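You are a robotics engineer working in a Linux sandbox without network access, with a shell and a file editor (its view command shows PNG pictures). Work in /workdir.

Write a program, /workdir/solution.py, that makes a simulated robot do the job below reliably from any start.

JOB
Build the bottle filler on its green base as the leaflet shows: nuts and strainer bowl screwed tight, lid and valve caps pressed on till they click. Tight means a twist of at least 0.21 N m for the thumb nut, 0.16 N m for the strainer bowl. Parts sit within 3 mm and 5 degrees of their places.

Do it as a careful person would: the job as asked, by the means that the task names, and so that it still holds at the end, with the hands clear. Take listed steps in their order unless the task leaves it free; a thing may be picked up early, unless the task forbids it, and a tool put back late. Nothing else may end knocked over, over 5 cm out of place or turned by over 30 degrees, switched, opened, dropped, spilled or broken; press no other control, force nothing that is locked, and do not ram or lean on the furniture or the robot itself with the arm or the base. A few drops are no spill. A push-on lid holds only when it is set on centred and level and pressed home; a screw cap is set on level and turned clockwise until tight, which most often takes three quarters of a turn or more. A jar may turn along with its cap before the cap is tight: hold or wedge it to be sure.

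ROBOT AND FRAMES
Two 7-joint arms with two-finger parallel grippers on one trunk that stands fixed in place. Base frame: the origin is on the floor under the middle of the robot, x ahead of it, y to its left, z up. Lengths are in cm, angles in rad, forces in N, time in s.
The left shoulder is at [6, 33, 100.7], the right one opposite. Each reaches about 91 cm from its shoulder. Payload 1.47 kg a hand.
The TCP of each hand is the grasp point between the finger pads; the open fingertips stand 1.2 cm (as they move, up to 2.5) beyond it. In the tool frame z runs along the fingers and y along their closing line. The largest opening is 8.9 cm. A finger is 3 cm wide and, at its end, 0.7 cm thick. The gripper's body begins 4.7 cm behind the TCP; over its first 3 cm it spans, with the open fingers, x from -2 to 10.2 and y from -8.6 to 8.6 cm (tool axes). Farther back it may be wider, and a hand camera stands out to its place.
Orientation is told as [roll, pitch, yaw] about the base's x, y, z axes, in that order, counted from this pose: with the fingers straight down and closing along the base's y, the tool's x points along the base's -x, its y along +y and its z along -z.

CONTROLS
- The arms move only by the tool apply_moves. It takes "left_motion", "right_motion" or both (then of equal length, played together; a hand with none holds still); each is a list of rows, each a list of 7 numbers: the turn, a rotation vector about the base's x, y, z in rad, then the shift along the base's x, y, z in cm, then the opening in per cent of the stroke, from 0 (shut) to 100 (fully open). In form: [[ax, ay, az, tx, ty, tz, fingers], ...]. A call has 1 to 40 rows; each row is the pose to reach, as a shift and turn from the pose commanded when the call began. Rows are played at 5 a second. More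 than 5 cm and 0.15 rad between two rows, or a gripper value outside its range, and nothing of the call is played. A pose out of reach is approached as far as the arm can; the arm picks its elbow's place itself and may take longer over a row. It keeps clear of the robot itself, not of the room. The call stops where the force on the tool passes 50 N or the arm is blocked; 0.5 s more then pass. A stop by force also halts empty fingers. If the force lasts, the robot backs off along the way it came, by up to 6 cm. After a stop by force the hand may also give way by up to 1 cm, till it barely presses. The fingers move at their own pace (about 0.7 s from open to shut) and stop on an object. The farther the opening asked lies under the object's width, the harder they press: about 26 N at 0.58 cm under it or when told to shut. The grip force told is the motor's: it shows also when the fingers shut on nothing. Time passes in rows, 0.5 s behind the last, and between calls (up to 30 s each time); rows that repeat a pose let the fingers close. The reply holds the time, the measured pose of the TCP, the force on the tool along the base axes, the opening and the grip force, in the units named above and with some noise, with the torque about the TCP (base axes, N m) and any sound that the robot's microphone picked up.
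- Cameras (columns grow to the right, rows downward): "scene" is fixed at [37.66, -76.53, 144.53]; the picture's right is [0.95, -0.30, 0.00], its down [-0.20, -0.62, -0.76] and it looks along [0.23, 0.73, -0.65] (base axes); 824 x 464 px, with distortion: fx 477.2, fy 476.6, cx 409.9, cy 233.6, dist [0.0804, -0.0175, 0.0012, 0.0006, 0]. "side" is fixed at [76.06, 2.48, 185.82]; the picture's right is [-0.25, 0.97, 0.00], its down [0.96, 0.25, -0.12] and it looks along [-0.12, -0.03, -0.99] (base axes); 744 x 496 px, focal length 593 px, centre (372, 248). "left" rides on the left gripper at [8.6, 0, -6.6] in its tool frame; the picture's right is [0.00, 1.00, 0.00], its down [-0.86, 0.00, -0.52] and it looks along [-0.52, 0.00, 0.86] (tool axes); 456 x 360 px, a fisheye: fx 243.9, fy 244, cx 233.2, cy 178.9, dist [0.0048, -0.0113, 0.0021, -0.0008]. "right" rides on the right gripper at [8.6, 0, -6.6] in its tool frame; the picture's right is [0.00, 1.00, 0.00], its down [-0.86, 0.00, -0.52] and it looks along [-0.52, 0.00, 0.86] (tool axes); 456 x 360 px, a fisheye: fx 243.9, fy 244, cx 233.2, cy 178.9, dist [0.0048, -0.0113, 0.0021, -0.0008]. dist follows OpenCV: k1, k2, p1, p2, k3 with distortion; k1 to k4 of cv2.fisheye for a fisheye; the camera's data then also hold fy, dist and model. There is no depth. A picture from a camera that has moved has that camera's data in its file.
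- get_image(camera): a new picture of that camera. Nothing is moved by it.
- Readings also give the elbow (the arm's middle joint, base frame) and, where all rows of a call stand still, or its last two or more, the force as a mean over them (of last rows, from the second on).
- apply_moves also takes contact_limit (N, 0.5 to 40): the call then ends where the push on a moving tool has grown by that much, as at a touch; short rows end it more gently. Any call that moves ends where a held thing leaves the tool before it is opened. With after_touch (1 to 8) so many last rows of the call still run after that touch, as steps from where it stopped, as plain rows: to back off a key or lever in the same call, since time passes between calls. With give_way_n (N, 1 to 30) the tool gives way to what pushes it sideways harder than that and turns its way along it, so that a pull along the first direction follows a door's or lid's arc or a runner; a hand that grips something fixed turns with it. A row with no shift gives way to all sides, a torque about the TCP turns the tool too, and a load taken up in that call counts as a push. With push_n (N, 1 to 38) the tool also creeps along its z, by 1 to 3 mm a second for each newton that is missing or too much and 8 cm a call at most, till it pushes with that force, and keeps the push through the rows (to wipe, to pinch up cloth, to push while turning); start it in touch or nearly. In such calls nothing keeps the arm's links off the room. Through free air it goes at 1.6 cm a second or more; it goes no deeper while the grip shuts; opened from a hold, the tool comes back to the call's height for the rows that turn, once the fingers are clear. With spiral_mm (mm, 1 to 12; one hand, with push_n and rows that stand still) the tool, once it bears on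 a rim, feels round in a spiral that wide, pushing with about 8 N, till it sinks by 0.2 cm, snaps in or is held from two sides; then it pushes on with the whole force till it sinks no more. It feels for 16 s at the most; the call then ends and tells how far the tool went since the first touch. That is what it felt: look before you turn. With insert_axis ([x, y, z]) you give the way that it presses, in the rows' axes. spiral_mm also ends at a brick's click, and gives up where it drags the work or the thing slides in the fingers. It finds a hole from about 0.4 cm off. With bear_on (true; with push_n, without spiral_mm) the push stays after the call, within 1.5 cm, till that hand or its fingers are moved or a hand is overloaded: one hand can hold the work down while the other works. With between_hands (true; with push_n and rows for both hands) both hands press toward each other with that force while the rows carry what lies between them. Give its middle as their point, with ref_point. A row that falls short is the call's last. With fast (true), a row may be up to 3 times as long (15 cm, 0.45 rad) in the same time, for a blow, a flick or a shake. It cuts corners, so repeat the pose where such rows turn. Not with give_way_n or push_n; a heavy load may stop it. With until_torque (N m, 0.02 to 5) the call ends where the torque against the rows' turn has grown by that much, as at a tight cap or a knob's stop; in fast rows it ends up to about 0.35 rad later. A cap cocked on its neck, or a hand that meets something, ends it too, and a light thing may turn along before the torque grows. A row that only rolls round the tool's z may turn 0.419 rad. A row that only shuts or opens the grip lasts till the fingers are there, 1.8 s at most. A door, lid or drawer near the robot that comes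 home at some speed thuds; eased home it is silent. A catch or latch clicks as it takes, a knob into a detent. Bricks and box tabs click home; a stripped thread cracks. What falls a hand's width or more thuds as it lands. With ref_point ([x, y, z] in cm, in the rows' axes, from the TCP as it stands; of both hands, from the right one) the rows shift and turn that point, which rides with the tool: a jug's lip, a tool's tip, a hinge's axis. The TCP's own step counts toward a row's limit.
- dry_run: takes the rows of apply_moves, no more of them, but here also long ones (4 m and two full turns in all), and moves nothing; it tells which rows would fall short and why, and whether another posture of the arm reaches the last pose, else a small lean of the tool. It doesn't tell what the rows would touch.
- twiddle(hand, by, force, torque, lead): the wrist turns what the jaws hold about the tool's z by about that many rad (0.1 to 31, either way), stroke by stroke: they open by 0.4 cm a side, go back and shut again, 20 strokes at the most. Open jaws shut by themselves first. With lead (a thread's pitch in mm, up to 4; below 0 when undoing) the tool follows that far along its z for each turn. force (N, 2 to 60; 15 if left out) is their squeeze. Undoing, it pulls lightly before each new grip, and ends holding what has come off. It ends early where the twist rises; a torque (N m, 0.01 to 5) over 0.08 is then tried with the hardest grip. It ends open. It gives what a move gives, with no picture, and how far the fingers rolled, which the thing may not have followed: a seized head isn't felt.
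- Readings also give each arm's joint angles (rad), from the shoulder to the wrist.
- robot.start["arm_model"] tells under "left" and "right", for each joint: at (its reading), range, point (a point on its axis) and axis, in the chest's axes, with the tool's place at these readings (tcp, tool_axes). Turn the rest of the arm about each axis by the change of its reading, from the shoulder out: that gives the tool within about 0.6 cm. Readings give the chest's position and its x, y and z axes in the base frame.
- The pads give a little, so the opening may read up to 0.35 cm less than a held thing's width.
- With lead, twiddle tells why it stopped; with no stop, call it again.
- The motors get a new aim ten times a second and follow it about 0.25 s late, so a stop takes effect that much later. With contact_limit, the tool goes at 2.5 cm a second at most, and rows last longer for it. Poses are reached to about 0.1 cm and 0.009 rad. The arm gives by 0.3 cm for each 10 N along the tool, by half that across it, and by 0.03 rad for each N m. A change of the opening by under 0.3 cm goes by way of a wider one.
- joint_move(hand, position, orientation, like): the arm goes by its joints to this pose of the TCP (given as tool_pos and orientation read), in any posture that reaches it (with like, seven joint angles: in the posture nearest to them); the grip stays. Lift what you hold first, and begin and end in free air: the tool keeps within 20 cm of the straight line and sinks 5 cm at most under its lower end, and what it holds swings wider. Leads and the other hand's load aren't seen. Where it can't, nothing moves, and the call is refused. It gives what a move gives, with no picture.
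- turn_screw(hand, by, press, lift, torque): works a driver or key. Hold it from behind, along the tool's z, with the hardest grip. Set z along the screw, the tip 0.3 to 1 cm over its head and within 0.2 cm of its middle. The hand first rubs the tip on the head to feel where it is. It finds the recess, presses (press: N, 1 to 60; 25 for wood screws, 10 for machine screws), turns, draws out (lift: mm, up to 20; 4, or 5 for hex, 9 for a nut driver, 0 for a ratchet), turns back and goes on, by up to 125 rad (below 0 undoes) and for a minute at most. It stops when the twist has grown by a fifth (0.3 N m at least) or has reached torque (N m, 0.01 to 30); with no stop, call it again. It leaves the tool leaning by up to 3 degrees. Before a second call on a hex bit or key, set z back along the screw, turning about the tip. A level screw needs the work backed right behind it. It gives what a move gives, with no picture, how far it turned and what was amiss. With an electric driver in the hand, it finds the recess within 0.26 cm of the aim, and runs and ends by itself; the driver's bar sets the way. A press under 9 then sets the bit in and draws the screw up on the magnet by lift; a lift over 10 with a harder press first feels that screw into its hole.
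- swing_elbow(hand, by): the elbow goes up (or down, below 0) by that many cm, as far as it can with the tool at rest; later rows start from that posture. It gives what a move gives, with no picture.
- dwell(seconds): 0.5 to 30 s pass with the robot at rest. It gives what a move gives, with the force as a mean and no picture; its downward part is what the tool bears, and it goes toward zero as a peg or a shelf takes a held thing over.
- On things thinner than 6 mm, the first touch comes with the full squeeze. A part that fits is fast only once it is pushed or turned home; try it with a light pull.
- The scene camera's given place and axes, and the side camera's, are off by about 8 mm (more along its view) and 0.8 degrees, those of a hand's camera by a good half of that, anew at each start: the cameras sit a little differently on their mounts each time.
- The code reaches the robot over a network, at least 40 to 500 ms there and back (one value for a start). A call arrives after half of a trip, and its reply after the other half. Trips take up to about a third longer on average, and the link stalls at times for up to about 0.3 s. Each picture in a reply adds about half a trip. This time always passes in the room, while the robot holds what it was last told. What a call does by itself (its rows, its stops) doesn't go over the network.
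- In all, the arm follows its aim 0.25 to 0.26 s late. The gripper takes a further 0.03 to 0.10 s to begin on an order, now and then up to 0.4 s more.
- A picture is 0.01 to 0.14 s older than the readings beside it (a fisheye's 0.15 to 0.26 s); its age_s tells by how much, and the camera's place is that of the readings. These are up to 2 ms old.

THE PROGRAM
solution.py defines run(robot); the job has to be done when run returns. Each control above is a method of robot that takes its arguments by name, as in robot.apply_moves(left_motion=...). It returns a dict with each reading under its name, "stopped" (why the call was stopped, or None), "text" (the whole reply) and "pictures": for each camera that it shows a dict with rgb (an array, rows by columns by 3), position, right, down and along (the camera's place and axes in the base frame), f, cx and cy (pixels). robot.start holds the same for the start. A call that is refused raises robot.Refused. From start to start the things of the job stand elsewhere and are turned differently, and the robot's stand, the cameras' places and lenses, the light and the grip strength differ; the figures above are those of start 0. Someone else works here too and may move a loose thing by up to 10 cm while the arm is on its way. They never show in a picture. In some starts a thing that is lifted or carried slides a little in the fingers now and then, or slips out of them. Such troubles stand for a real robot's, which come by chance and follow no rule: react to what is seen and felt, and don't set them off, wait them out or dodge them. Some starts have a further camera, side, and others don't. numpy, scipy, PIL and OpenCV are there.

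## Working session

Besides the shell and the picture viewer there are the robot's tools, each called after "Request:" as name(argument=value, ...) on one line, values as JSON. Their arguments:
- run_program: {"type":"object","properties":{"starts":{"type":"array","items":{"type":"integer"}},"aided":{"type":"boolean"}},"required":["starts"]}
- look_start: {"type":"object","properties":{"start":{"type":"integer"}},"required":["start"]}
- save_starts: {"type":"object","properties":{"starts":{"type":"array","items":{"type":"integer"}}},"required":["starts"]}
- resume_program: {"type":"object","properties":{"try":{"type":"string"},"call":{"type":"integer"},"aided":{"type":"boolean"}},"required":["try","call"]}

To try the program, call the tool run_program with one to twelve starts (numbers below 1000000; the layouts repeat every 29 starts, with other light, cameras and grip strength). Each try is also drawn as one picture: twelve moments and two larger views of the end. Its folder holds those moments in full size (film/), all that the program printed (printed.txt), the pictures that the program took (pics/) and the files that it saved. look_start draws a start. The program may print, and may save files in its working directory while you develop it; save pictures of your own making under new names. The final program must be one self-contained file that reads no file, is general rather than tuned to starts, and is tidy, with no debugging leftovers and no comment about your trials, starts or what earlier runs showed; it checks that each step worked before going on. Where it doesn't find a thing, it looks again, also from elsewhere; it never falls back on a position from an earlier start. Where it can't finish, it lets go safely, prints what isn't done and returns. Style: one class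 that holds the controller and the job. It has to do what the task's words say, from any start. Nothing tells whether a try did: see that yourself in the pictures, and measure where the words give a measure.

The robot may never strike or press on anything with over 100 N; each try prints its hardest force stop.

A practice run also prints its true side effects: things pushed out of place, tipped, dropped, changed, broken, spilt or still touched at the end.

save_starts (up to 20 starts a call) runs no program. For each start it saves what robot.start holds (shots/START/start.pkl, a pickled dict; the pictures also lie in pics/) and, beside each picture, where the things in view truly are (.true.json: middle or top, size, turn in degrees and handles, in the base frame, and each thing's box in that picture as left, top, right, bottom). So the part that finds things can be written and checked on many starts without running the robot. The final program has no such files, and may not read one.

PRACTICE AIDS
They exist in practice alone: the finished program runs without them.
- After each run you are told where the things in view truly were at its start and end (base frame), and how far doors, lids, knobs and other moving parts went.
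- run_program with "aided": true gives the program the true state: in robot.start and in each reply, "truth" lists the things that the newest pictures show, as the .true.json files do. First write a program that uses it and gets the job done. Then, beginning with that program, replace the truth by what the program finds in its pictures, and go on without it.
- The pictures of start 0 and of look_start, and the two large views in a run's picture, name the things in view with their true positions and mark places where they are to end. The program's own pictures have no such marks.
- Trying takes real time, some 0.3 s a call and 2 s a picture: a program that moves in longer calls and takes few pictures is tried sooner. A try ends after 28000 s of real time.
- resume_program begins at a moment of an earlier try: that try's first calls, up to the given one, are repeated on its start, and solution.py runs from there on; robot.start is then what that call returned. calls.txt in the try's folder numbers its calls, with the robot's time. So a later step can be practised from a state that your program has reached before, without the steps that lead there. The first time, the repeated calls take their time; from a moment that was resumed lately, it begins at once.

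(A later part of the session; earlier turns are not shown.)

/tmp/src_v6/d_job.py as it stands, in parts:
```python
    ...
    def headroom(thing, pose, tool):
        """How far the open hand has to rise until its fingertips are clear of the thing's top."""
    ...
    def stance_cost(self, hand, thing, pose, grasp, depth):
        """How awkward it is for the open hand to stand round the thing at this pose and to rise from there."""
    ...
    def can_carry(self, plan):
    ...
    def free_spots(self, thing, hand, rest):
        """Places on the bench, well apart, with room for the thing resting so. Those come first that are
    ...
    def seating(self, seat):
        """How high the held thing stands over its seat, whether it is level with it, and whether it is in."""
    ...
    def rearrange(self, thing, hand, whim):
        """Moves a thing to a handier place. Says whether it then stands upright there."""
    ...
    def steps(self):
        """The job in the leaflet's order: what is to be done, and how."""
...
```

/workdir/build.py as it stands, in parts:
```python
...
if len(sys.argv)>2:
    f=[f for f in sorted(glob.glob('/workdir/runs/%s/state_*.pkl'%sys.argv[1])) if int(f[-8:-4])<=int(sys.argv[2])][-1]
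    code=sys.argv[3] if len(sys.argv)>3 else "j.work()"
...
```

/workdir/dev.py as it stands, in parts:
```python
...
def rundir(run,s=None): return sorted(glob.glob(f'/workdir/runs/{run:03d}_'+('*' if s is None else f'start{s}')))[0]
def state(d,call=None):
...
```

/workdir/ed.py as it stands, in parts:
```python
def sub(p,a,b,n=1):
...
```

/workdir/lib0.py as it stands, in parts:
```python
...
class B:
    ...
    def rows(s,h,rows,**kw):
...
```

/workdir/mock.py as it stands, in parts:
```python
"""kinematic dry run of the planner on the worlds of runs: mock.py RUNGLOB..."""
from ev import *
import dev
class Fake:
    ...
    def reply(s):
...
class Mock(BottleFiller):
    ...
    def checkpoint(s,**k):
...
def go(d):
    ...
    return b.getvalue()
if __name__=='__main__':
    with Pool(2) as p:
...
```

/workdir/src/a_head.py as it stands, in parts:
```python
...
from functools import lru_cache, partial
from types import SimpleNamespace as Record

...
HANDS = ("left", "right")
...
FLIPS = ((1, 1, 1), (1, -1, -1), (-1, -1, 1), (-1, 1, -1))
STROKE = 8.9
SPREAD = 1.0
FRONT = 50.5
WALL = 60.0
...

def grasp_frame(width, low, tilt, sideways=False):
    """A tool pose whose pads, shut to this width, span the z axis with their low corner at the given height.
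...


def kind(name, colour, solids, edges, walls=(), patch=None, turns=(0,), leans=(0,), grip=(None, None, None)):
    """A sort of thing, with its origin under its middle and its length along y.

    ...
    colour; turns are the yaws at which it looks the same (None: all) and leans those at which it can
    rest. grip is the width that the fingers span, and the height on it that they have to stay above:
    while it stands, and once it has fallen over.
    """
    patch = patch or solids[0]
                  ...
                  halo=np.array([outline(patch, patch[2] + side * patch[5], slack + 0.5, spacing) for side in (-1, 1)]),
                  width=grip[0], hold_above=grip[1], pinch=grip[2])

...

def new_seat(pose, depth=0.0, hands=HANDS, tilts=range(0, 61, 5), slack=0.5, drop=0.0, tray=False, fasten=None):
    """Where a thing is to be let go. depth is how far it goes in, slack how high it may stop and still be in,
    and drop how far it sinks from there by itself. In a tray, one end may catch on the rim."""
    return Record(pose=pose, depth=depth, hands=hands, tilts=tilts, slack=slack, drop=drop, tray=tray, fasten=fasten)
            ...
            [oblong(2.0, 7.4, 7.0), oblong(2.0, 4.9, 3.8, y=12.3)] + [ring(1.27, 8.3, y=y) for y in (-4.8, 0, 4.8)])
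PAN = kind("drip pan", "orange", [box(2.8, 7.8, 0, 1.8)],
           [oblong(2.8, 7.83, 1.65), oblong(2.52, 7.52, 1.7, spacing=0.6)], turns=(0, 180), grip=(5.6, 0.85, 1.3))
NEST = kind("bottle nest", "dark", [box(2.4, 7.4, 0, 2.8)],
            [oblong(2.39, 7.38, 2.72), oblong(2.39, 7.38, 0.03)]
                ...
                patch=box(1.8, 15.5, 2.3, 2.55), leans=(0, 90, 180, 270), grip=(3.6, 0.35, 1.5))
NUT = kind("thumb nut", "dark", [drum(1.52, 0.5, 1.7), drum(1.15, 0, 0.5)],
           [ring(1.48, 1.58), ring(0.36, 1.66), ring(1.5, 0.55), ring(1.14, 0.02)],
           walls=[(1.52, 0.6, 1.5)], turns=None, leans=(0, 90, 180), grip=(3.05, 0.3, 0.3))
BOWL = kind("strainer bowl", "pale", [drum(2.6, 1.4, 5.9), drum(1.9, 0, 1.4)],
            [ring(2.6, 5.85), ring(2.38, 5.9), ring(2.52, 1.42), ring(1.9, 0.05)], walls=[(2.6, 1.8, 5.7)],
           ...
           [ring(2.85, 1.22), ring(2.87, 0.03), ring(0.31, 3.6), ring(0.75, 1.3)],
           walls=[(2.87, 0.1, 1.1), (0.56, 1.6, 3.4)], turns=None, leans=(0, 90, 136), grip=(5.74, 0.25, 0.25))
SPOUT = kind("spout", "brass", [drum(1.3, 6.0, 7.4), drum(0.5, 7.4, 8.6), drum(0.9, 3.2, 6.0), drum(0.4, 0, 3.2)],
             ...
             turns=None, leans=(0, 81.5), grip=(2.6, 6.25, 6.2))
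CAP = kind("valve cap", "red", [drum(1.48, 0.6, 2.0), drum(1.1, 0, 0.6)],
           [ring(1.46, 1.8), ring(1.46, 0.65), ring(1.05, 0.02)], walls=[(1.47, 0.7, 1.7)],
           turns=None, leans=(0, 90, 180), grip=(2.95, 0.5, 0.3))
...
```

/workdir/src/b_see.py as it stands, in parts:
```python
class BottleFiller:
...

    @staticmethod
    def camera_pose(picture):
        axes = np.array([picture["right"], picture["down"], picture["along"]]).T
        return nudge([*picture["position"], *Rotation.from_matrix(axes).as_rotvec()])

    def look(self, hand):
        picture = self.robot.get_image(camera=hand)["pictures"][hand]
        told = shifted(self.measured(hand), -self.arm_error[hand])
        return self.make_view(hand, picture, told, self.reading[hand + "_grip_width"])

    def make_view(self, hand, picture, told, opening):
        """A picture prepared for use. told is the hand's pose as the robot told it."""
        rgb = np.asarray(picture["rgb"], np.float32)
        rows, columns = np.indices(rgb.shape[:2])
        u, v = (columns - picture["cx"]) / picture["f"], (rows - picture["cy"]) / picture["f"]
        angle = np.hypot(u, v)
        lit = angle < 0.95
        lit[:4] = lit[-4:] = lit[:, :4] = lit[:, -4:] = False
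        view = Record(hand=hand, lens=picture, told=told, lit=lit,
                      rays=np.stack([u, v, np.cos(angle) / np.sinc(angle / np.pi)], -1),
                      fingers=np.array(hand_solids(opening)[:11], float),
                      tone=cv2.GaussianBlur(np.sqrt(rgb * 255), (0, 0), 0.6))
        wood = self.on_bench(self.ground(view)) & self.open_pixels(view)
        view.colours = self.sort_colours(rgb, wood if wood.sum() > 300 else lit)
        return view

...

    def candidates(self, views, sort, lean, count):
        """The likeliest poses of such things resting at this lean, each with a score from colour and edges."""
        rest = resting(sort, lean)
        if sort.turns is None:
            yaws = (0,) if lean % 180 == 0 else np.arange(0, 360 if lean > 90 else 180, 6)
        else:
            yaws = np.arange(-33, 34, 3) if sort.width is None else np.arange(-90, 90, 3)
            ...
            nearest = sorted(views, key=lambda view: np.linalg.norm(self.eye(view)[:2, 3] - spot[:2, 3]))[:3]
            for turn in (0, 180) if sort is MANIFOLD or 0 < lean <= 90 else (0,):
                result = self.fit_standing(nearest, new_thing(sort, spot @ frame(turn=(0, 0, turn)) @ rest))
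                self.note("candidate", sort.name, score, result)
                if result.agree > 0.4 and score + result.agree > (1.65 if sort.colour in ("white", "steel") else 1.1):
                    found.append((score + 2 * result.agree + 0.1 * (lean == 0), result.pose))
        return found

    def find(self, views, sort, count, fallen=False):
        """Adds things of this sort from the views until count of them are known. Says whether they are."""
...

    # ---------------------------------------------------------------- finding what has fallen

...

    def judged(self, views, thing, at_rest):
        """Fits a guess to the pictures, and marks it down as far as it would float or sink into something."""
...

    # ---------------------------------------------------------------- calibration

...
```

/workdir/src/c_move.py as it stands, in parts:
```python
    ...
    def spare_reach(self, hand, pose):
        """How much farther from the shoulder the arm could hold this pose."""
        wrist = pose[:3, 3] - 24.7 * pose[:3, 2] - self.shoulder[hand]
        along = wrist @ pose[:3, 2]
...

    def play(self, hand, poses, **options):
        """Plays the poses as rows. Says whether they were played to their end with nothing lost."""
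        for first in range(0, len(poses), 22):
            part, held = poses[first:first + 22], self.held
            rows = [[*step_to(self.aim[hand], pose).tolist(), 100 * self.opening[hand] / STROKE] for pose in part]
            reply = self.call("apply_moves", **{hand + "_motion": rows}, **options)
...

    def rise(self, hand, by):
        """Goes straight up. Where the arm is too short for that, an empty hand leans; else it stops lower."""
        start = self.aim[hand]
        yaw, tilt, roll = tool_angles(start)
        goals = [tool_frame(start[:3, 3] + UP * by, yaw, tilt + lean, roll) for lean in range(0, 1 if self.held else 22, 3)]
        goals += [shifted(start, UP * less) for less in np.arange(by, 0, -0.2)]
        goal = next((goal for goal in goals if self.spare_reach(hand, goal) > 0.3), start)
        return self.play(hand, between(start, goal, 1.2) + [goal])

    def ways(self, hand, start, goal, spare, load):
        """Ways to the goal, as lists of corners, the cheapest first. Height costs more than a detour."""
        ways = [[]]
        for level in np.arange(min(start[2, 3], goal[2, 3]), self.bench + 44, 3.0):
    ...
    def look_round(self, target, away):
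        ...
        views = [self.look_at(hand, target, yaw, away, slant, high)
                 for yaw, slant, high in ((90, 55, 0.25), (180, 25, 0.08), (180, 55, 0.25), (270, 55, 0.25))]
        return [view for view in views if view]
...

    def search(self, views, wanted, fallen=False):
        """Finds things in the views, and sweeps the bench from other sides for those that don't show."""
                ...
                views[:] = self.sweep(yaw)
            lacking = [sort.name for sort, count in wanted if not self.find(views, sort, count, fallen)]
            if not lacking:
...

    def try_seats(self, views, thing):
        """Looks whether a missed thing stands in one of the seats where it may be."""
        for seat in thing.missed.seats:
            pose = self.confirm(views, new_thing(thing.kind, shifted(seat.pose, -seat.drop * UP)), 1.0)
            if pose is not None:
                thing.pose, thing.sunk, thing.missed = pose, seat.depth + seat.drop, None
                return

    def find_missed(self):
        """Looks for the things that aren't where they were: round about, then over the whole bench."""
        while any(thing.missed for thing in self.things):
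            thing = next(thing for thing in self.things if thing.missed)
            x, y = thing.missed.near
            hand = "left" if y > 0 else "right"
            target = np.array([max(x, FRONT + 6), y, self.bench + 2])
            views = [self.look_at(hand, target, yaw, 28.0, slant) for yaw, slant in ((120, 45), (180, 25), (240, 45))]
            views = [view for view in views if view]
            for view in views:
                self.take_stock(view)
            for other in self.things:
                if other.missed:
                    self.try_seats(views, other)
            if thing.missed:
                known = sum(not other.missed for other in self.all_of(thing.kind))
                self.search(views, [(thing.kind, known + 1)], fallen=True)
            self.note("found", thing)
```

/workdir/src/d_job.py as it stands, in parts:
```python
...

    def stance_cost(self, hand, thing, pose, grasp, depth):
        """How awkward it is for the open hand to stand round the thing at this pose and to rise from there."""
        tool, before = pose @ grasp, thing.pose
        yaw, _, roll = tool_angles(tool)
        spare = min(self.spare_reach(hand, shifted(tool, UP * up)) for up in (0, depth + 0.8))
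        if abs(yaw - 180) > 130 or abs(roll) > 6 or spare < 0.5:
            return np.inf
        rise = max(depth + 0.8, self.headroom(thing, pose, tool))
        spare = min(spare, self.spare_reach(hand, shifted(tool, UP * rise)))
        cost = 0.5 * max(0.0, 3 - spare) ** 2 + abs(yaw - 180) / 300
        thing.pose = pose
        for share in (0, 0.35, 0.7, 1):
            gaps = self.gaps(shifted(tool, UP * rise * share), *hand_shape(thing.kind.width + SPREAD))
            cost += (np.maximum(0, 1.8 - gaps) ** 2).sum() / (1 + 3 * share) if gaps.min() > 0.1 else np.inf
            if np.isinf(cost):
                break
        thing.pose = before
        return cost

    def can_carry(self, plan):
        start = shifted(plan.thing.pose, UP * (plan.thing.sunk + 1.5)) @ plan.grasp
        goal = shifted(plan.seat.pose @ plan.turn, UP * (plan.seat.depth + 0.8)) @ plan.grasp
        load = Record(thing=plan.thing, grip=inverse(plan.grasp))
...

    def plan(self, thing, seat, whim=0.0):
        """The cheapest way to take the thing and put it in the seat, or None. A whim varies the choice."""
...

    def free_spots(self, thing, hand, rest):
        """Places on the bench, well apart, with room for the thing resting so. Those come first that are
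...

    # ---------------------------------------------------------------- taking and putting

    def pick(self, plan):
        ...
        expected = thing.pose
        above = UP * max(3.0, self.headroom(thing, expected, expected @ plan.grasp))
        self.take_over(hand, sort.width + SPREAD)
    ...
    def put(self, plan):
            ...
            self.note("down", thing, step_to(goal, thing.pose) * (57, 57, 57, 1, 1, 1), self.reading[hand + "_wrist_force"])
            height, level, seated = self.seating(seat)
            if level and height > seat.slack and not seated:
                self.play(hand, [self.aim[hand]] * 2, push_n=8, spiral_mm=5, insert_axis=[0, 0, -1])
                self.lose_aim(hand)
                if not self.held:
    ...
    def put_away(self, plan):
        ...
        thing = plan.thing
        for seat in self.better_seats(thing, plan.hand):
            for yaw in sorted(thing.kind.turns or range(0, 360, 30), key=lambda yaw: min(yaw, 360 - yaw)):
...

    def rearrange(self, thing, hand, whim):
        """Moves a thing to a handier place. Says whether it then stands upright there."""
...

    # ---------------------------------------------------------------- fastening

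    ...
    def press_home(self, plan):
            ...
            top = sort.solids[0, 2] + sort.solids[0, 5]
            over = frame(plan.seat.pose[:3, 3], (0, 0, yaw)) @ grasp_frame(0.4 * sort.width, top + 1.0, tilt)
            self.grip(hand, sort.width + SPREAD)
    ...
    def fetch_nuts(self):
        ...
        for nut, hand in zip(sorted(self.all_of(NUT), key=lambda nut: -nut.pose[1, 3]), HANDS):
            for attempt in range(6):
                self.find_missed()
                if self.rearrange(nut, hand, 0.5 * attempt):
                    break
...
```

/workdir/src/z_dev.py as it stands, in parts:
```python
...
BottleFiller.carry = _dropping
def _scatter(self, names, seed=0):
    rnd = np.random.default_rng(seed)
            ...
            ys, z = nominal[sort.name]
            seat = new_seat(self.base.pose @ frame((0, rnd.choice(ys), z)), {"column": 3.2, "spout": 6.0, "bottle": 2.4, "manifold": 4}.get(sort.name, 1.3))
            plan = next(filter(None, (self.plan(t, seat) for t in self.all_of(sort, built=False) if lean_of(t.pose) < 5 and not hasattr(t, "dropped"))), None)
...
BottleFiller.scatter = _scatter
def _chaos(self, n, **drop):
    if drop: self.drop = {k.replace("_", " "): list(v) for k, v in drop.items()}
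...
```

View /workdir/v/a.png

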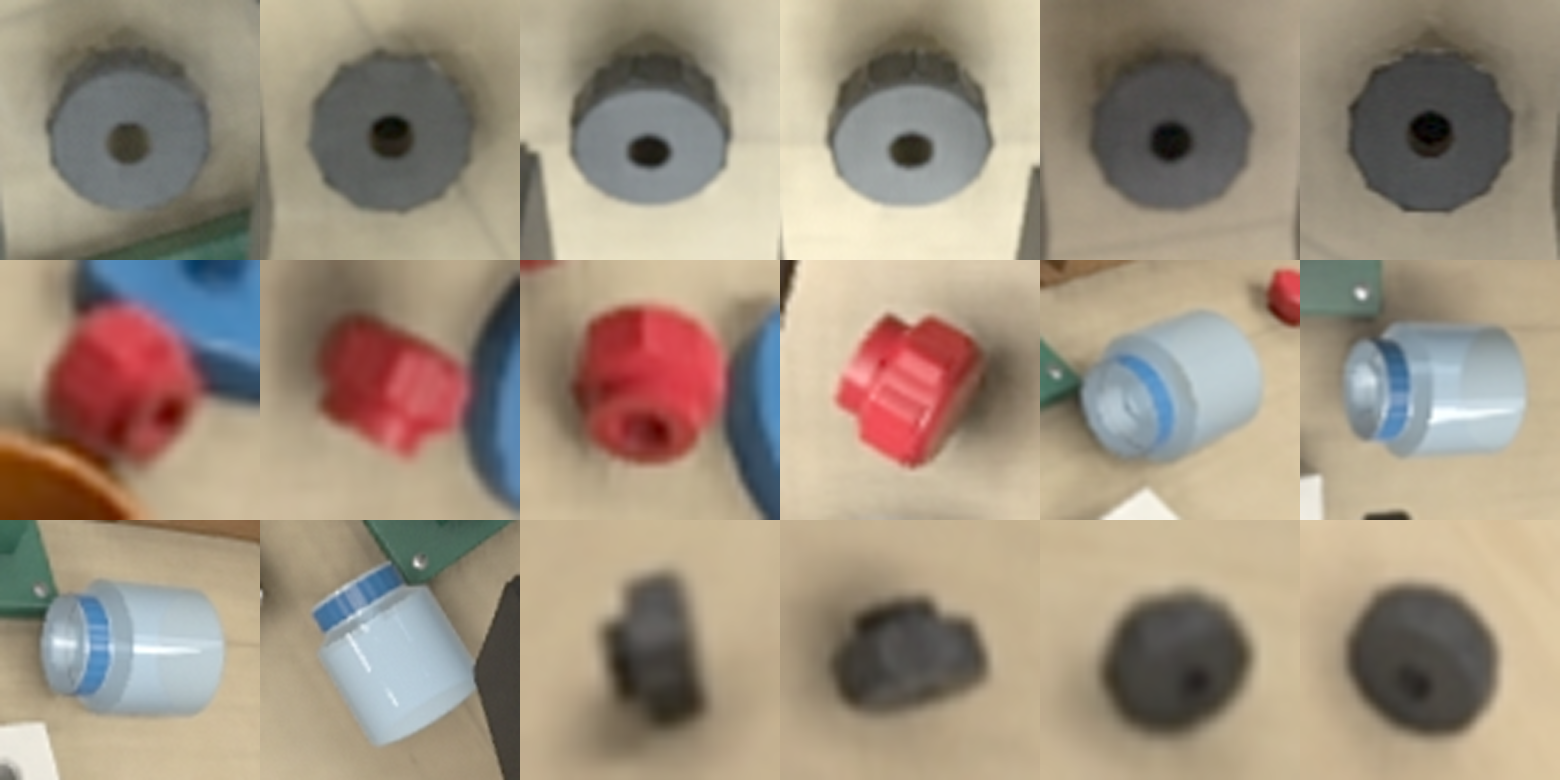

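```bash
cd /workdir; cat > e1.py <<'E'
from ed import *
# ---- head
between('a_head.py','def grasp_frame(','def kind(','''def top_grasp(width, low, tilt):
    """A tool pose whose pads, shut to this width, span the z axis with their low corner at the given height."""
    pose, tip = tool_frame((0, 0, 0), 0, tilt), fingertip(width)
    across, *corners = place(pose, [(-0.8 * np.clip(tilt / 30, -1, 1), 0, tip), (-1.5, 0, tip), (1.5, 0, tip)])
    return shifted(pose, (-across[0], 0, low - min(corner[2] for corner in corners)))


def side_grasp(width, low, tilt, height, past):
    """A tool pose whose pads reach only so far past the z axis: about this height on it, but not below low."""
    pose, side = tool_frame((0, 0, 0), 0, tilt), -np.sign(tilt)
    pad = place(pose, np.mgrid[-1.5:1.6:0.25, 0:1, -2.5:0.1:0.25].reshape(3, -1).T + UP * fingertip(width))
    beyond = side * pad[:, 0] - (side * pad[:, 0]).max() + past
    return shifted(pose, (side * beyond[0] - pad[0, 0], 0, max(height - pad[beyond > 0, 2].mean(), low - pad[:, 2].min())))


def way_out(tool):
    """The steepest direction in which open fingers come off what they stand round."""
    out = UP - tool[2, 1] * tool[:3, 1]
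    return out / np.linalg.norm(out)


''')
sub('a_head.py','''grip=(None, None, None)):''','''grip=(None, None)):''')
sub('a_head.py','''rest. grip is the width that the fingers span, and the height on it that they have to stay above:
    while it stands, and once it has fallen over.
''','''be let go. grip is the width that the fingers span, on the first solid, and the height that they
    have to stay above to build it in.
''')
sub('a_head.py','width=grip[0], hold_above=grip[1], pinch=grip[2])','width=grip[0], hold_above=grip[1])')
import re
p='/workdir/src/a_head.py'; s=open(p).read(); s=re.sub(r'grip=\(([\d.]+), ([\d.]+), [\d.]+\)',r'grip=(\1, \2)',s); open(p,'w').write(s)
sub('a_head.py','leans=(0, 90, 136)','leans=(0, 50, 90, 136)')
between('a_head.py','NUT = kind(','BOWL = kind(','''NUT = kind("thumb nut", "dark", [drum(1.52, 0.62, 1.7), drum(0.92, 0, 0.62)],
           [ring(1.48, 1.58), ring(0.36, 1.66), ring(1.52, 0.66), ring(0.92, 0.02), ring(0.46, 0.02)],
           walls=[(1.52, 0.7, 1.5)], turns=None, leans=(0, 90, 180), grip=(3.05, 0.3))
''')
sub('a_head.py','ring(1.05, 0.02)], walls','ring(1.05, 0.02), ring(0.52, 0.02)], walls')
sub('a_head.py','''def new_seat(pose, depth=0.0,''','''def new_seat(pose, depth=0.0,''')
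sub('a_head.py','''and drop how far it sinks from there by itself. In a tray, one end may catch on the rim."""''','''and drop how far it sinks from there by itself. In a tray, one end may catch on the rim. A seat
    without depth is a spot on the bench."""''')
# ---- see
sub('b_see.py','''    def candidates(self, views, sort, lean, count):
        """The likeliest poses of such things resting at this lean, each with a score from colour and edges."""
        rest = resting(sort, lean)
        if sort.turns is None:
            yaws = (0,) if lean % 180 == 0 else np.arange(0, 360 if lean > 90 else 180, 6)
''','''    def candidates(self, views, sort, count):
        """The likeliest poses of such things standing on the bench, each with a score from colour and edges."""
        rest = resting(sort, sort.leans[0])
        if sort.turns is None:
            yaws = (0,)
''')
sub('b_see.py','if sort is MANIFOLD or 0 < lean <= 90 else','if sort is MANIFOLD else')
sub('b_see.py','(1.65 if sort.colour in ("white", "steel") else 1.1)','(1.65 if sort is MANIFOLD else 1.1)')
sub('b_see.py',' + 0.1 * (lean == 0)','')
between('b_see.py','    def find(self','    # ---------------------------------------------------------------- finding what has fallen','''    def find(self, views, sort, count):
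        """Adds things of this sort from the views until count of them are known. Says whether they are."""
        def wanted():
            return count - len(self.all_of(sort))

        found = self.candidates(views, sort, wanted() + 1) if wanted() else []
        for _, pose in sorted(found, key=lambda candidate: -candidate[0]):
            inside = place(pose, np.vstack([sort.core, sort.solids[:, :3]]))
            if wanted() and all(distance(other.kind.solids, place(inverse(other.pose), inside)).min() > -0.3
                                for other in self.things):
                self.things.append(new_thing(sort, pose))
        return not wanted()

    def all_of(self, sort, built=None):
        return [thing for thing in self.things if thing.kind is sort and built in (None, thing.built)]

''')
between('b_see.py','    def judged(self','    # ---------------------------------------------------------------- calibration','''    def fit_guess(self, views, sort, pose, at_rest):
        """Fits a rough pose to the pictures. A rest keeps its lean, and lies on the bench if it comes near it."""
        thing, leaning = new_thing(sort, pose), 0.15 * (not at_rest)
        turning = 0.15 * (sort.turns is not None or 1 < lean_of(pose) < 179)
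        doubt = np.array([0.4, 0.4, 0.4, leaning, leaning, turning])
        pose = self.fit(views, thing, doubt).pose
        over_bench = place(pose, sort.skin)[:, 2].min() - self.bench
        if at_rest and over_bench < 0.5:
            pose, doubt[2] = shifted(pose, -over_bench * UP), 0
        if sort.turns is None:
            pose = frame(pose[:3, 3], (0, lean_of(pose), np.degrees(np.arctan2(pose[1, 2], pose[0, 2]))))
        return self.fit(views, thing, 0.6 * doubt, start=pose)

    def find_anyhow(self, views, thing):
        """The pose that the views bear out best for a missed thing, however it lies, or None. A pose counts
        for less if the thing would float or sink into something there."""
        sort, tried, results = thing.kind, [], []
        for score, pose, at_rest in self.guesses(views, sort):
            alike = [np.abs(step_to(pose, other) * (2, 2, 2, 1, 1, 1)).max() < 0.5 for other, rest in tried if rest == at_rest]
            if len(tried) < 40 and not any(alike):
                tried.append((pose, at_rest))
                result = self.fit_guess(views, sort, pose, at_rest)
                gap = self.gaps(result.pose, sort.solids, sort.skin, thing).min()
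                result.worth = result.agree + 0.05 * at_rest - 0.3 * max(0.0, abs(gap) - 0.25)
                result.score, result.at_rest = score, at_rest
                results.append(result)
        results.sort(key=lambda result: (0.6 - result.worth - 0.1 * result.score) * np.sqrt(result.count))
        self.results = results
        self.note("anyhow", thing.kind.name, len(results), *results[:1])
        return results[0].pose if results and results[0].worth > 0.6 and results[0].count > 50 else None

''')
# ---- move
sub('c_move.py','''        for first in range(0, len(poses), 22):
            part, held = poses[first:first + 22], self.held
''','''        while poses:
            count, held = 22 if options else self.mind_elbow(hand, poses[:22]), self.held
            part, poses = poses[:count], poses[count:]
''')
sub('c_move.py','''    def play(self, hand, poses''','''    def mind_elbow(self, hand, poses):
        """Near the wall the left elbow may swing out into it, so it is lifted back every few rows.
        Says how many of these rows may be played at once."""
        if hand == "right" or len(poses) < 5 or max(place(pose, WRIST)[1] for pose in poses) < WALL - 24:
            return len(poses)
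        if self.reading["left_elbow"][1] > WALL - 18:
            self.note("elbow", self.reading["left_elbow"], self.measured(hand))
            self.call("swing_elbow", hand=hand, by=10)
            self.note("elbow", self.reading["left_elbow"], self.measured(hand), self.reading["left_joint angles"])
        return int(np.clip((WALL - 8 - self.reading["left_elbow"][1]) / 2, 3, len(poses)))

    def play(self, hand, poses''')
sub('a_head.py','STROKE = 8.9\n','WRIST = (0.0, 0.0, -24.7)\nSTROKE = 8.9\n')
sub('c_move.py','wrist = pose[:3, 3] - 24.7 * pose[:3, 2] - self.shoulder[hand]','wrist = place(pose, WRIST) - self.shoulder[hand]')
between('c_move.py','    def rise(self','    def ways(','''    def rise(self, hand, by):
        """Goes straight up, or with an empty hand along its fingers' way out. Where the arm is too short for
        that, an empty hand leans; else it stops lower."""
        start = self.aim[hand]
        yaw, tilt, roll = tool_angles(start)
        out, leans = (UP, [0]) if self.held else (way_out(start), range(0, 22, 3))
        goals = [tool_frame(start[:3, 3] + out * by, yaw, tilt + lean, roll) for lean in leans]
        goals += [shifted(start, out * less) for less in np.arange(by, 0, -0.2)]
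        goal = next((goal for goal in goals if self.spare_reach(hand, goal) > 0.3), start)
        return self.play(hand, between(start, goal, 1.2) + [goal])

''')
sub('c_move.py','((90, 55, 0.25), (180, 25, 0.08), (180, 55, 0.25), (270, 55, 0.25))','((180, 25, 0.08), (90, 55, 0.25), (180, 55, 0.25), (270, 55, 0.25))')
sub('c_move.py','def search(self, views, wanted, fallen=False):','def search(self, views, wanted):')
sub('c_move.py','self.find(views, sort, count, fallen)','self.find(views, sort, count)')
between('c_move.py','    def try_seats(',None,'''    def try_seats(self, views, thing):
        """Looks whether a missed thing stands in one of the holders where it may be."""
        for seat in thing.missed.seats:
            sunken = new_thing(thing.kind, shifted(seat.pose, -seat.drop * UP), seat.depth + seat.drop)
            pose = self.confirm(views, sunken, 1.0) if seat.depth else None
            if pose is not None:
                thing.pose, thing.sunk, thing.missed = pose, sunken.sunk, None
                return

    def look_for(self, thing):
        """Looks for a missed thing round where it was, then farther and farther off. What shows only at the
        edge of the pictures is looked at again from near by."""
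        places = sorted(((x, y) for x in (59, 79) for y in (-40, -14, 12, 36)),
                        key=lambda at: np.linalg.norm(at - thing.missed.near))
        places.insert(0, thing.missed.near)
        for _ in range(12):
            x, y = places.pop(0)
            views = self.look_round(np.array([np.clip(x, FRONT + 5, FRONT + 30), y, self.bench + 2]), 27.0)
            for view in views:
                self.take_stock(view)
            self.note("CASE", thing, len(views))
            self.checkpoint()
            for other in self.things:
                if other.missed:
                    self.try_seats(views, other)
            if not thing.missed:
                return
            pose = self.find_anyhow(views, thing)
            middle = None if pose is None else place(pose, thing.kind.middle)[:2]
            if middle is not None and np.linalg.norm(middle - (x, y)) < 9:
                thing.pose, thing.sunk, thing.missed = pose, 0.0, None
                return
            if middle is not None:
                places.insert(0, middle)
            if not places:
                break
        raise RuntimeError("can't find the " + thing.kind.name)

    def find_missed(self):
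        while any(thing.missed for thing in self.things):
            thing = next(thing for thing in self.things if thing.missed)
            self.look_for(thing)
            self.note("found", thing)
''')
# ---- job
between('d_job.py','    @staticmethod\n    def grasps(','    @staticmethod\n    def headroom','''    @staticmethod
    def grasps(thing, seat):
        """Tool poses in the thing's frame that suit how it rests now and how it is to rest, each with a price,
        the cheapest first. A thing that has fallen over is built in only once it stands again."""
        sort, leans = thing.kind, np.array([lean_of(thing.pose), lean_of(seat.pose)])
        _, _, middle, _, length, half, _ = sort.solids[0]
        if leans.max() < 45:
            found = [(top_grasp(sort.width, sort.hold_above, tilt), (tilt / 16) ** 2) for tilt in seat.tilts]
            offsets = [] if seat.depth else [0.8, -0.8] + [share * length for share in (0.55, -0.55) if length > 5]
            found += [(shifted(grasp, (by, 0, 0)), price + 3) for by in offsets for grasp, price in found[::2]]
        elif length > 5 or (seat.depth and sort is not SPOUT):
            found = []
        else:
            end = np.eye(4)
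            if leans.max() > 150:
                end, middle, leans = frame((0, 0, sort.height), (180, 0, 0)), sort.height - middle, 180 - leans
            low = 0.3 + seat.depth if leans.min() < 45 else -9.0
            heights = {middle + side * max(0.0, half - 1.4) for side in (-1, 0, 1)}
            found = [(end @ side_grasp(sort.width, low, side * tilt, height, past),
                      (((tilt - leans) / 35) ** 2).sum() + abs(height - middle) / 1.5 + 3 * (past < 0.5))
                     for tilt in (30, 45, 58, 70, 80, 90, 100, 110, 122, 135, 150) for side in (1, -1)
                     for height in heights for past in (min(sort.width / 2 - 0.35, 1.3), 0.4)]
        return sorted(found, key=lambda option: option[1])

''')
between('d_job.py','    def stance_cost(','    def can_carry','''    def stance_cost(self, hand, thing, pose, grasp, depth):
        """How awkward it is for the open hand to stand round the thing at this pose and to rise from there."""
        tool, before = pose @ grasp, thing.pose
        if abs(tool[2, 1]) > 0.52 or tool[2, 2] > -0.1:
            return np.inf
        yaw, tilt, roll = tool_angles(tool)
        spare = min(self.spare_reach(hand, shifted(tool, UP * up)) for up in (0, depth + 0.8))
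        if abs(yaw - 180) > 130 or abs(roll) > 32 or tilt < -40 or spare < 0.5:
            return np.inf
        rise = way_out(tool) * max(depth + 0.8, self.headroom(thing, pose, tool))
        spare = min(spare, self.spare_reach(hand, shifted(tool, rise)))
        cost = 0.5 * max(0.0, 3 - spare) ** 2 + abs(yaw - 180) / 300 + (roll / 10) ** 2
        thing.pose = pose
        for share in (0, 0.35, 0.7, 1):
            gaps = self.gaps(shifted(tool, rise * share), *hand_shape(thing.kind.width + SPREAD))
            cost += (np.maximum(0, 1.8 - gaps) ** 2).sum() / (1 + 3 * share) if gaps.min() > 0.1 else np.inf
            if np.isinf(cost):
                break
        thing.pose = before
        return cost

''')
between('d_job.py','    def plan(self','    def free_spots','''    def plan(self, thing, seat, whim=0.0, takes=None):
        """The cheapest way to take the thing and put it in the seat, or None. A whim varies the choice.
        takes keeps the costs of taking it from one call to the next."""
        sort, options, takes = thing.kind, [], {} if takes is None else takes
        yaws = np.arange(0, 360, 10) if sort.turns is None else np.unique((90 + np.array(sort.turns + (180,))) % 360)
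        turn, spins = (yaws[None] - yaws[:, None]) % 360, np.array([frame(turn=(0, 0, yaw)) for yaw in yaws])

        def first_sound(limit):
            options.sort(key=lambda option: option.cost)
            while options and options[0].cost < limit:
                option = options.pop(0)
                if self.can_carry(option):
                    return option
            return None

        for grasp, price in self.grasps(thing, seat):
            best = first_sound(price + 4)
            if best:
                return best
            grasps = spins @ grasp
            for hand in seat.hands:
                key = hand, grasp.tobytes()
                if key not in takes:
                    takes[key] = np.array([self.stance_cost(hand, thing, thing.pose, each, thing.sunk) for each in grasps])
                if np.isinf(takes[key].min()):
                    continue
                put = np.array([self.stance_cost(hand, thing, seat.pose, each, seat.depth) for each in grasps])
                cost = takes[key][:, None] + put + np.minimum(turn, 360 - turn) / 300 + price
                cost += whim * (self.random.random() + self.random.random((len(yaws), 1)) + self.random.random(len(yaws)))
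                if sort.turns is not None:
                    cost[~np.isin(turn, sort.turns)] = np.inf
                i, k = np.unravel_index(cost.argmin(), cost.shape)
                options.append(Record(thing=thing, hand=hand, grasp=grasps[i], seat=seat, cost=cost[i, k],
                                      turn=frame(turn=(0, 0, turn[i, k]))))
        return first_sound(np.inf)

''')
between('d_job.py','    def free_spots','    # ---------------------------------------------------------------- taking and putting','''    def free_spots(self, thing, hands, rest):
        """Places on the bench, well apart, with room for the thing resting so. Those come first that are
        near, and that one of these hands reaches from straight above."""
        spots, chosen = [], []
        for x in np.arange(FRONT + 6, FRONT + 16, 3.0):
            for y in np.arange(-50, 44, 2.5):
                pose = frame((x, y, self.bench)) @ rest
                room = min(self.gaps(pose, thing.kind.solids, thing.kind.skin, thing)[1:], default=5.0)
                spare = max(self.spare_reach(hand, tool_frame((x, y, self.bench + 8), 180)) for hand in hands)
                if room > 3.0 and (x < 62 or abs(y) > 24):
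                    away = np.linalg.norm(pose[:2, 3] - thing.pose[:2, 3])
                    spots.append((away + 30 * max(0.0, 5 - room) + 100 * (spare < 4) + 10 * (x < FRONT + 8), pose))
        for _, pose in sorted(spots, key=lambda spot: spot[0]):
            if all(np.linalg.norm(pose[:2, 3] - other[:2, 3]) > 7 for other in chosen):
                chosen.append(pose)
        return chosen

    def better_seats(self, thing, hands):
        """Where a thing can go that can't be built in from where it is: upright if it can be, else lying in
        the open, from where it can be stood up, or at least into the open."""
        sort, lean = thing.kind, lean_of(thing.pose)
        if sort is SPOUT:
            for slot in self.all_of(RACK)[0].pose @ [frame(at) for part, at, _ in RACK_SLOTS if part is SPOUT]:
                if all(np.linalg.norm(other.pose[:3, 3] - slot[:3, 3]) > 2 for other in self.all_of(SPOUT)):
                    yield new_seat(slot, 6.0)
        elif lean < 125:
            yield from (new_seat(spot) for spot in self.free_spots(thing, hands, np.eye(4))[:8])
        for rest in sort.leans[1:]:
            if lean > max(30, rest - 45):
                spots = [self.free_spots(thing, hands, frame(turn=(0, 0, yaw)) @ resting(sort, rest))[:5]
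                         for yaw in ((90, -90, 180) if rest < 180 else (0,))]
                yield from (new_seat(spot) for spot in chain(*zip(*spots)))

''')
sub('a_head.py','from types import','from itertools import chain\nfrom types import')
sub('d_job.py','above = UP * max(3.0,','above = way_out(expected @ plan.grasp) * max(3.0,')
sub('d_job.py','''            height, level, seated = self.seating(seat)
            if level and height''','''            height, level, seated = self.seating(seat)
            if not seat.depth and level:
                return True
            if level and height''')
sub('d_job.py','self.better_seats(thing, plan.hand):','self.better_seats(thing, [plan.hand]):')
sub('d_job.py','grasp_frame(0.4','top_grasp(0.4')
between('d_job.py','    def rearrange(','    # ---------------------------------------------------------------- fastening','''    def rearrange(self, thing, hands, whim):
        """Moves a thing to a handier place for these hands, or else a loose thing that is in the way.
        Says whether the thing then stands upright there."""
        def gap(other):
            return distance(other.kind.solids, place(inverse(other.pose) @ thing.pose, thing.kind.skin)).min()

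        loose = sorted((other for other in self.things if not other.built and not other.sunk), key=gap)
        for other in [thing] + [other for other in loose if other is not thing and gap(other) < 5]:
            takes = {}
            for seat in self.better_seats(other, hands if other is thing else HANDS):
                plan = self.plan(other, seat, whim, takes)
                if plan:
                    return self.carry_out(plan) and other is thing and lean_of(thing.pose) < 45
        raise RuntimeError("can't get hold of the " + thing.kind.name)

    def install(self, sort, seat):
        """Takes a loose thing of this sort and builds it in. Once one is chosen, it stays with that one."""
        self.find_missed()
        loose, whim = self.all_of(sort, built=False), 0.0
        for _ in range(12):
            plans = [self.plan(thing, seat, whim) for thing in loose if lean_of(thing.pose) < 45]
            plan = min(filter(None, plans), key=lambda plan: plan.cost, default=None)
            if plan and self.carry_out(plan):
                plan.thing.built = True
                return
            loose = [plan.thing if plan else min(loose, key=lambda thing: thing.pose[0, 3])]
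            whim = 0.0 if not plan and self.rearrange(loose[0], seat.hands, whim) else min(whim + 0.5, 2.0)
            self.find_missed()
        raise RuntimeError("can't fit the " + sort.name)

''')
sub('d_job.py','self.rearrange(nut, hand, 0.5 * attempt)','self.rearrange(nut, [hand], 0.3 * attempt)')
sub('d_job.py','for attempt in range(6):','for attempt in range(10):')
between('z_dev.py','def _scatter(','def _chaos(','')
E
python3 e1.py; cat > mc.py <<'E'
"""Monte Carlo of the re-grasp planner: mc.py first count [kind]"""
from mock import *
from multiprocessing import Pool
import contextlib
STEP={'drip pan':[1],'bottle nest':[2],'bottle':[3,4,5],'thumb nut':[6,6,10,11],'column':[7,8],'manifold':[9],'strainer bowl':[12],'strainer':[13],'lid':[14],'spout':[15,16,17],'valve cap':[18,19,20]}
class M2(Mock):
    def note(s,*a):
        if a[0]=='plan': s.moves.append('%s %s(%.0f>%.0f) %s>%s'%(a[1][0],a[2].kind.name[-3:],lean_of(a[2].pose),lean_of(s.seat.pose),tool_angles(a[3]).round(0).astype(int),tool_angles(a[4]).round(0).astype(int)))
    def carry_out(s,plan):
        s.seat=plan.seat; s.note('plan',plan.hand,plan.thing,plan.thing.pose@plan.grasp,plan.seat.pose@plan.turn@plan.grasp)
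        t=plan.thing; above=way_out(t.pose@plan.grasp)*max(3,s.headroom(t,t.pose,t.pose@plan.grasp)); s.opening[plan.hand]=round(t.kind.width+SPREAD,2)
        if BottleFiller.route(s,plan.hand,s.rest_pose(plan.hand),s.within_reach(plan.hand,shifted(t.pose@plan.grasp,above),.5),None) is None: s.moves.append('NOROUTE'); return False
        t.pose=plan.seat.pose@plan.turn; t.sunk=plan.seat.depth
        if t.kind is LID and lean_of(t.pose)<60: t.pose=frame((*t.pose[:2,3],s.bench)) if not plan.seat.depth else t.pose
        return True
    def route(s,*a): return BottleFiller.route(s,*a)
def one(seed,name=None,show=False):
    rnd=np.random.default_rng(seed)
    name=name or rnd.choice([k for k,v in STEP.items() for _ in v]); sort=KINDS[name]; step=int(rnd.choice(STEP[name]))
    d=rundir(24,int(rnd.choice([30,31,33,34,37])))
    for f in sorted(glob.glob(d+'/state_*.pkl')):
        j=state(d,int(f[-8:-4]))
        if j.done==step: break
    j.__class__=M2; j.moves=[]; j.held=None; j.robot=Fake(j); j.reading=j.robot.reply(); j.random=rnd
    loose=j.all_of(sort,built=False); t=loose[rnd.integers(len(loose))]
    leans=[l for l in sort.leans if l!=50]
    if sort.solids[0,4]>5: leans=[0]
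    lean=rnd.choice(leans+leans[1:2]*2) if sort not in(SPOUT,COLUMN) else leans[1]
    def gap(p): return j.gaps(p,sort.solids,sort.skin,t)[1:].min(initial=9)
    while True:
        u=rnd.random(); c=(1-u)*t.pose[:2,3]+u*np.array([68,0]); c=c+rnd.normal(size=2)*6
        p=frame((*c,j.bench),(0,0,rnd.uniform(0,360) if sort.solids[0,4]<5 else rnd.normal()*15))@resting(sort,lean)
        if rnd.random()<.12: p=shifted(p,UP*1.03)
        g=gap(p)
        if g>0.02 and 52<c[0]<84 and abs(c[1])<52 and (p[2,3]-resting(sort,lean)[2,3]<j.bench+.5 or (g<.06 and abs(c[0]-69.5)<4)): break
    if rnd.random()<.4 and lean:
        v=rnd.normal(size=3)*(1,1,0); v*=.1/np.linalg.norm(v)
        for _ in range(120):
            q=shifted(p,v)
            if gap(q)<0.01 or q[0,3]<53 or abs(q[1,3])>50: break
            p=q
    t.pose,t.sunk=p,0.; head='%d %s step %d %s lean %.0f head %.0f gap %.1f'%(seed,name,step,place(p,sort.middle).round(1),lean,np.degrees(np.arctan2(p[1,2],p[0,2])),gap(p))
    if show: return j,t,head
    t0=time.process_time(); out='OK'
    for o in loose:
        if o is not t: o.built=step!=6
    try: list(j.steps())[step][1]()
    except Exception as e:
        out='FAIL '+repr(e)
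        if not isinstance(e,RuntimeError):
            import traceback; out+=traceback.format_exc()
    return out,head,j.moves,time.process_time()-t0
if __name__=='__main__':
    a,n=int(sys.argv[1]),int(sys.argv[2]); name=sys.argv[3] if len(sys.argv)>3 else None
    with Pool(2) as p: R=p.starmap(one,[(s,name) for s in range(a,a+n)],1)
    for out,head,m,t in R:
        if out!='OK' or len(m)>4 or n<13: print(out,head,'cpu %.0f'%t,len(m),' | '.join(m[:4]))
    print('ok',sum(r[0]=='OK' for r in R),'of',n,'moves',np.bincount([len(r[2]) for r in R]),'cpu',np.percentile([r[3] for r in R],[50,90,100]))
E
sed -i 's/^from ev import \*/from dev import *\nfrom multiprocessing import Pool/' mock.py; export OMP_NUM_THREADS=1 OPENBLAS_NUM_THREADS=1; time python3 mc.py 0 12
```

```text
OK 0 spout step 16 [80.2 -5.7 75.1] lean 82 head -77 gap 9.0 cpu 6 2 r out(82>0) [115 -22 -21]>[200  58   0] | r out(0>0) [260  15   0]>[240  15   0]
FAIL RuntimeError("can't get hold of the column") 1 column step 8 [83.3 -0.6 75.3] lean 90 head 14 gap 0.8 cpu 1 0 
OK 2 spout step 15 [60.  -5.4 75.1] lean 82 head -98 gap 3.9 cpu 6 2 r out(82>0) [ 82 -36   0]>[220  45   0] | r out(0>0) [260  25   0]>[260  25   0]
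OK 3 spout step 15 [ 55.  -23.4  75.1] lean 82 head 65 gap 9.0 cpu 7 2 r out(82>0) [245 -23   0]>[220  58   0] | r out(0>0) [260  25   0]>[260  25   0]
OK 4 spout step 17 [ 60.5 -32.   75.1] lean 82 head -35 gap 2.8 cpu 4 2 r out(82>0) [145  -2   0]>[179  80   0] | r out(0>0) [199  10   0]>[250  10   0]
OK 5 lid step 14 [ 58.3 -24.1  75.8] lean 0 head 0 gap 2.8 cpu 4 1 l lid(0>0) [150  20   0]>[200  20   0]
FAIL RuntimeError("can't get hold of the column") 6 column step 8 [ 78.9 -20.1  75.3] lean 90 head 72 gap 0.1 cpu 23 0 
OK 7 valve cap step 19 [ 64.3 -24.2  75. ] lean 180 head 2 gap 9.0 cpu 10 3 r cap(180>90) [172  70   0]>[ 90 -20   0] | r cap(90>0) [266 -20  11]>[130  70   0] | r cap(0>0) [160  10   0]>[240  10   0]
FAIL RuntimeError("can't get hold of the spout") 8 spout step 15 [ 87.8 -19.3  75.1] lean 82 head 87 gap 9.0 cpu 1 0 
OK 9 thumb nut step 11 [71.7 30.6 75.5] lean 90 head -78 gap 9.0 cpu 3 2 l nut(90>0) [102 -20   0]>[180  70   0] | r nut(0>0) [220   0   0]>[190   0   0]
OK 10 spout step 17 [62.3  2.9 75.1] lean 82 head 54 gap 0.0 cpu 10 3 l out(82>82) [ 50   1 -20]>[90  2  0] | r out(82>0) [270 -11   0]>[159  70   0] | r out(0>0) [209  10   0]>[250  10   0]
OK 11 bottle step 3 [59.7  7.4 75.5] lean 90 head 85 gap 0.1 cpu 12 3 l old(0>0) [99  0  0]>[90  0  0] | l tle(90>0) [265 -32   0]>[170  58   0] | r tle(0>0) [200   5   0]>[270   5   0]
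ok 9 of 12 moves [3 1 5 3] cpu [ 6.31 11.44 23.05]
real	0m49.330s
user	1m27.755s
sys	0m0.350s
```

```bash
cd /workdir; ls; wc -l src/*.py; cat build.py
```

```text
agree.py
arms.py
b1.py
b2.py
b3.py
b4.py
b5.py
b6.py
ba.py
build.py
c1.py
cases.py
dev.py
e1.py
ed.py
ev.py
f1.py
geo.py
lib0.py
mc.py
mock.py
mont.py
pics
pv.py
q.py
runs
rz.py
sh.py
shots
solution.py
src
start0
t1.py
t10.py
t2.py
t3.py
t4.py
t5.py
t6.py
t7.py
t8.py
t9.py
u1.py
u2.py
v
w1.py
w2.py
w3.py
w4.py
w5.py
w6.py
w7.py
w8.py
x1.py
  322 src/a_head.py
  494 src/b_see.py
  339 src/c_move.py
  498 src/d_job.py
  120 src/z_dev.py
 1773 total
"""build.py [run call [code-or-file]]  -> solution.py with the development aids"""
import sys,glob,base64,os
s=''.join(open(f).read() for f in sorted(glob.glob('/workdir/src/[a-z]_*.py')))
if len(sys.argv)==2: s=s.replace('FRESH = "j.work()"','FRESH = %r'%sys.argv[1])
if len(sys.argv)>2:
    f=[f for f in sorted(glob.glob('/workdir/runs/%s/state_*.pkl'%sys.argv[1])) if int(f[-8:-4])<=int(sys.argv[2])][-1]
    code=sys.argv[3] if len(sys.argv)>3 else "j.work()"
    if os.path.exists(code): code=open(code).read()
    s=s.replace('RESUME = None','RESUME = %r'%((int(sys.argv[2]),base64.b64encode(open(f,'rb').read()).decode(),code),))
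open('/workdir/solution.py','w').write(s)
compile(s,'solution.py','exec')
```

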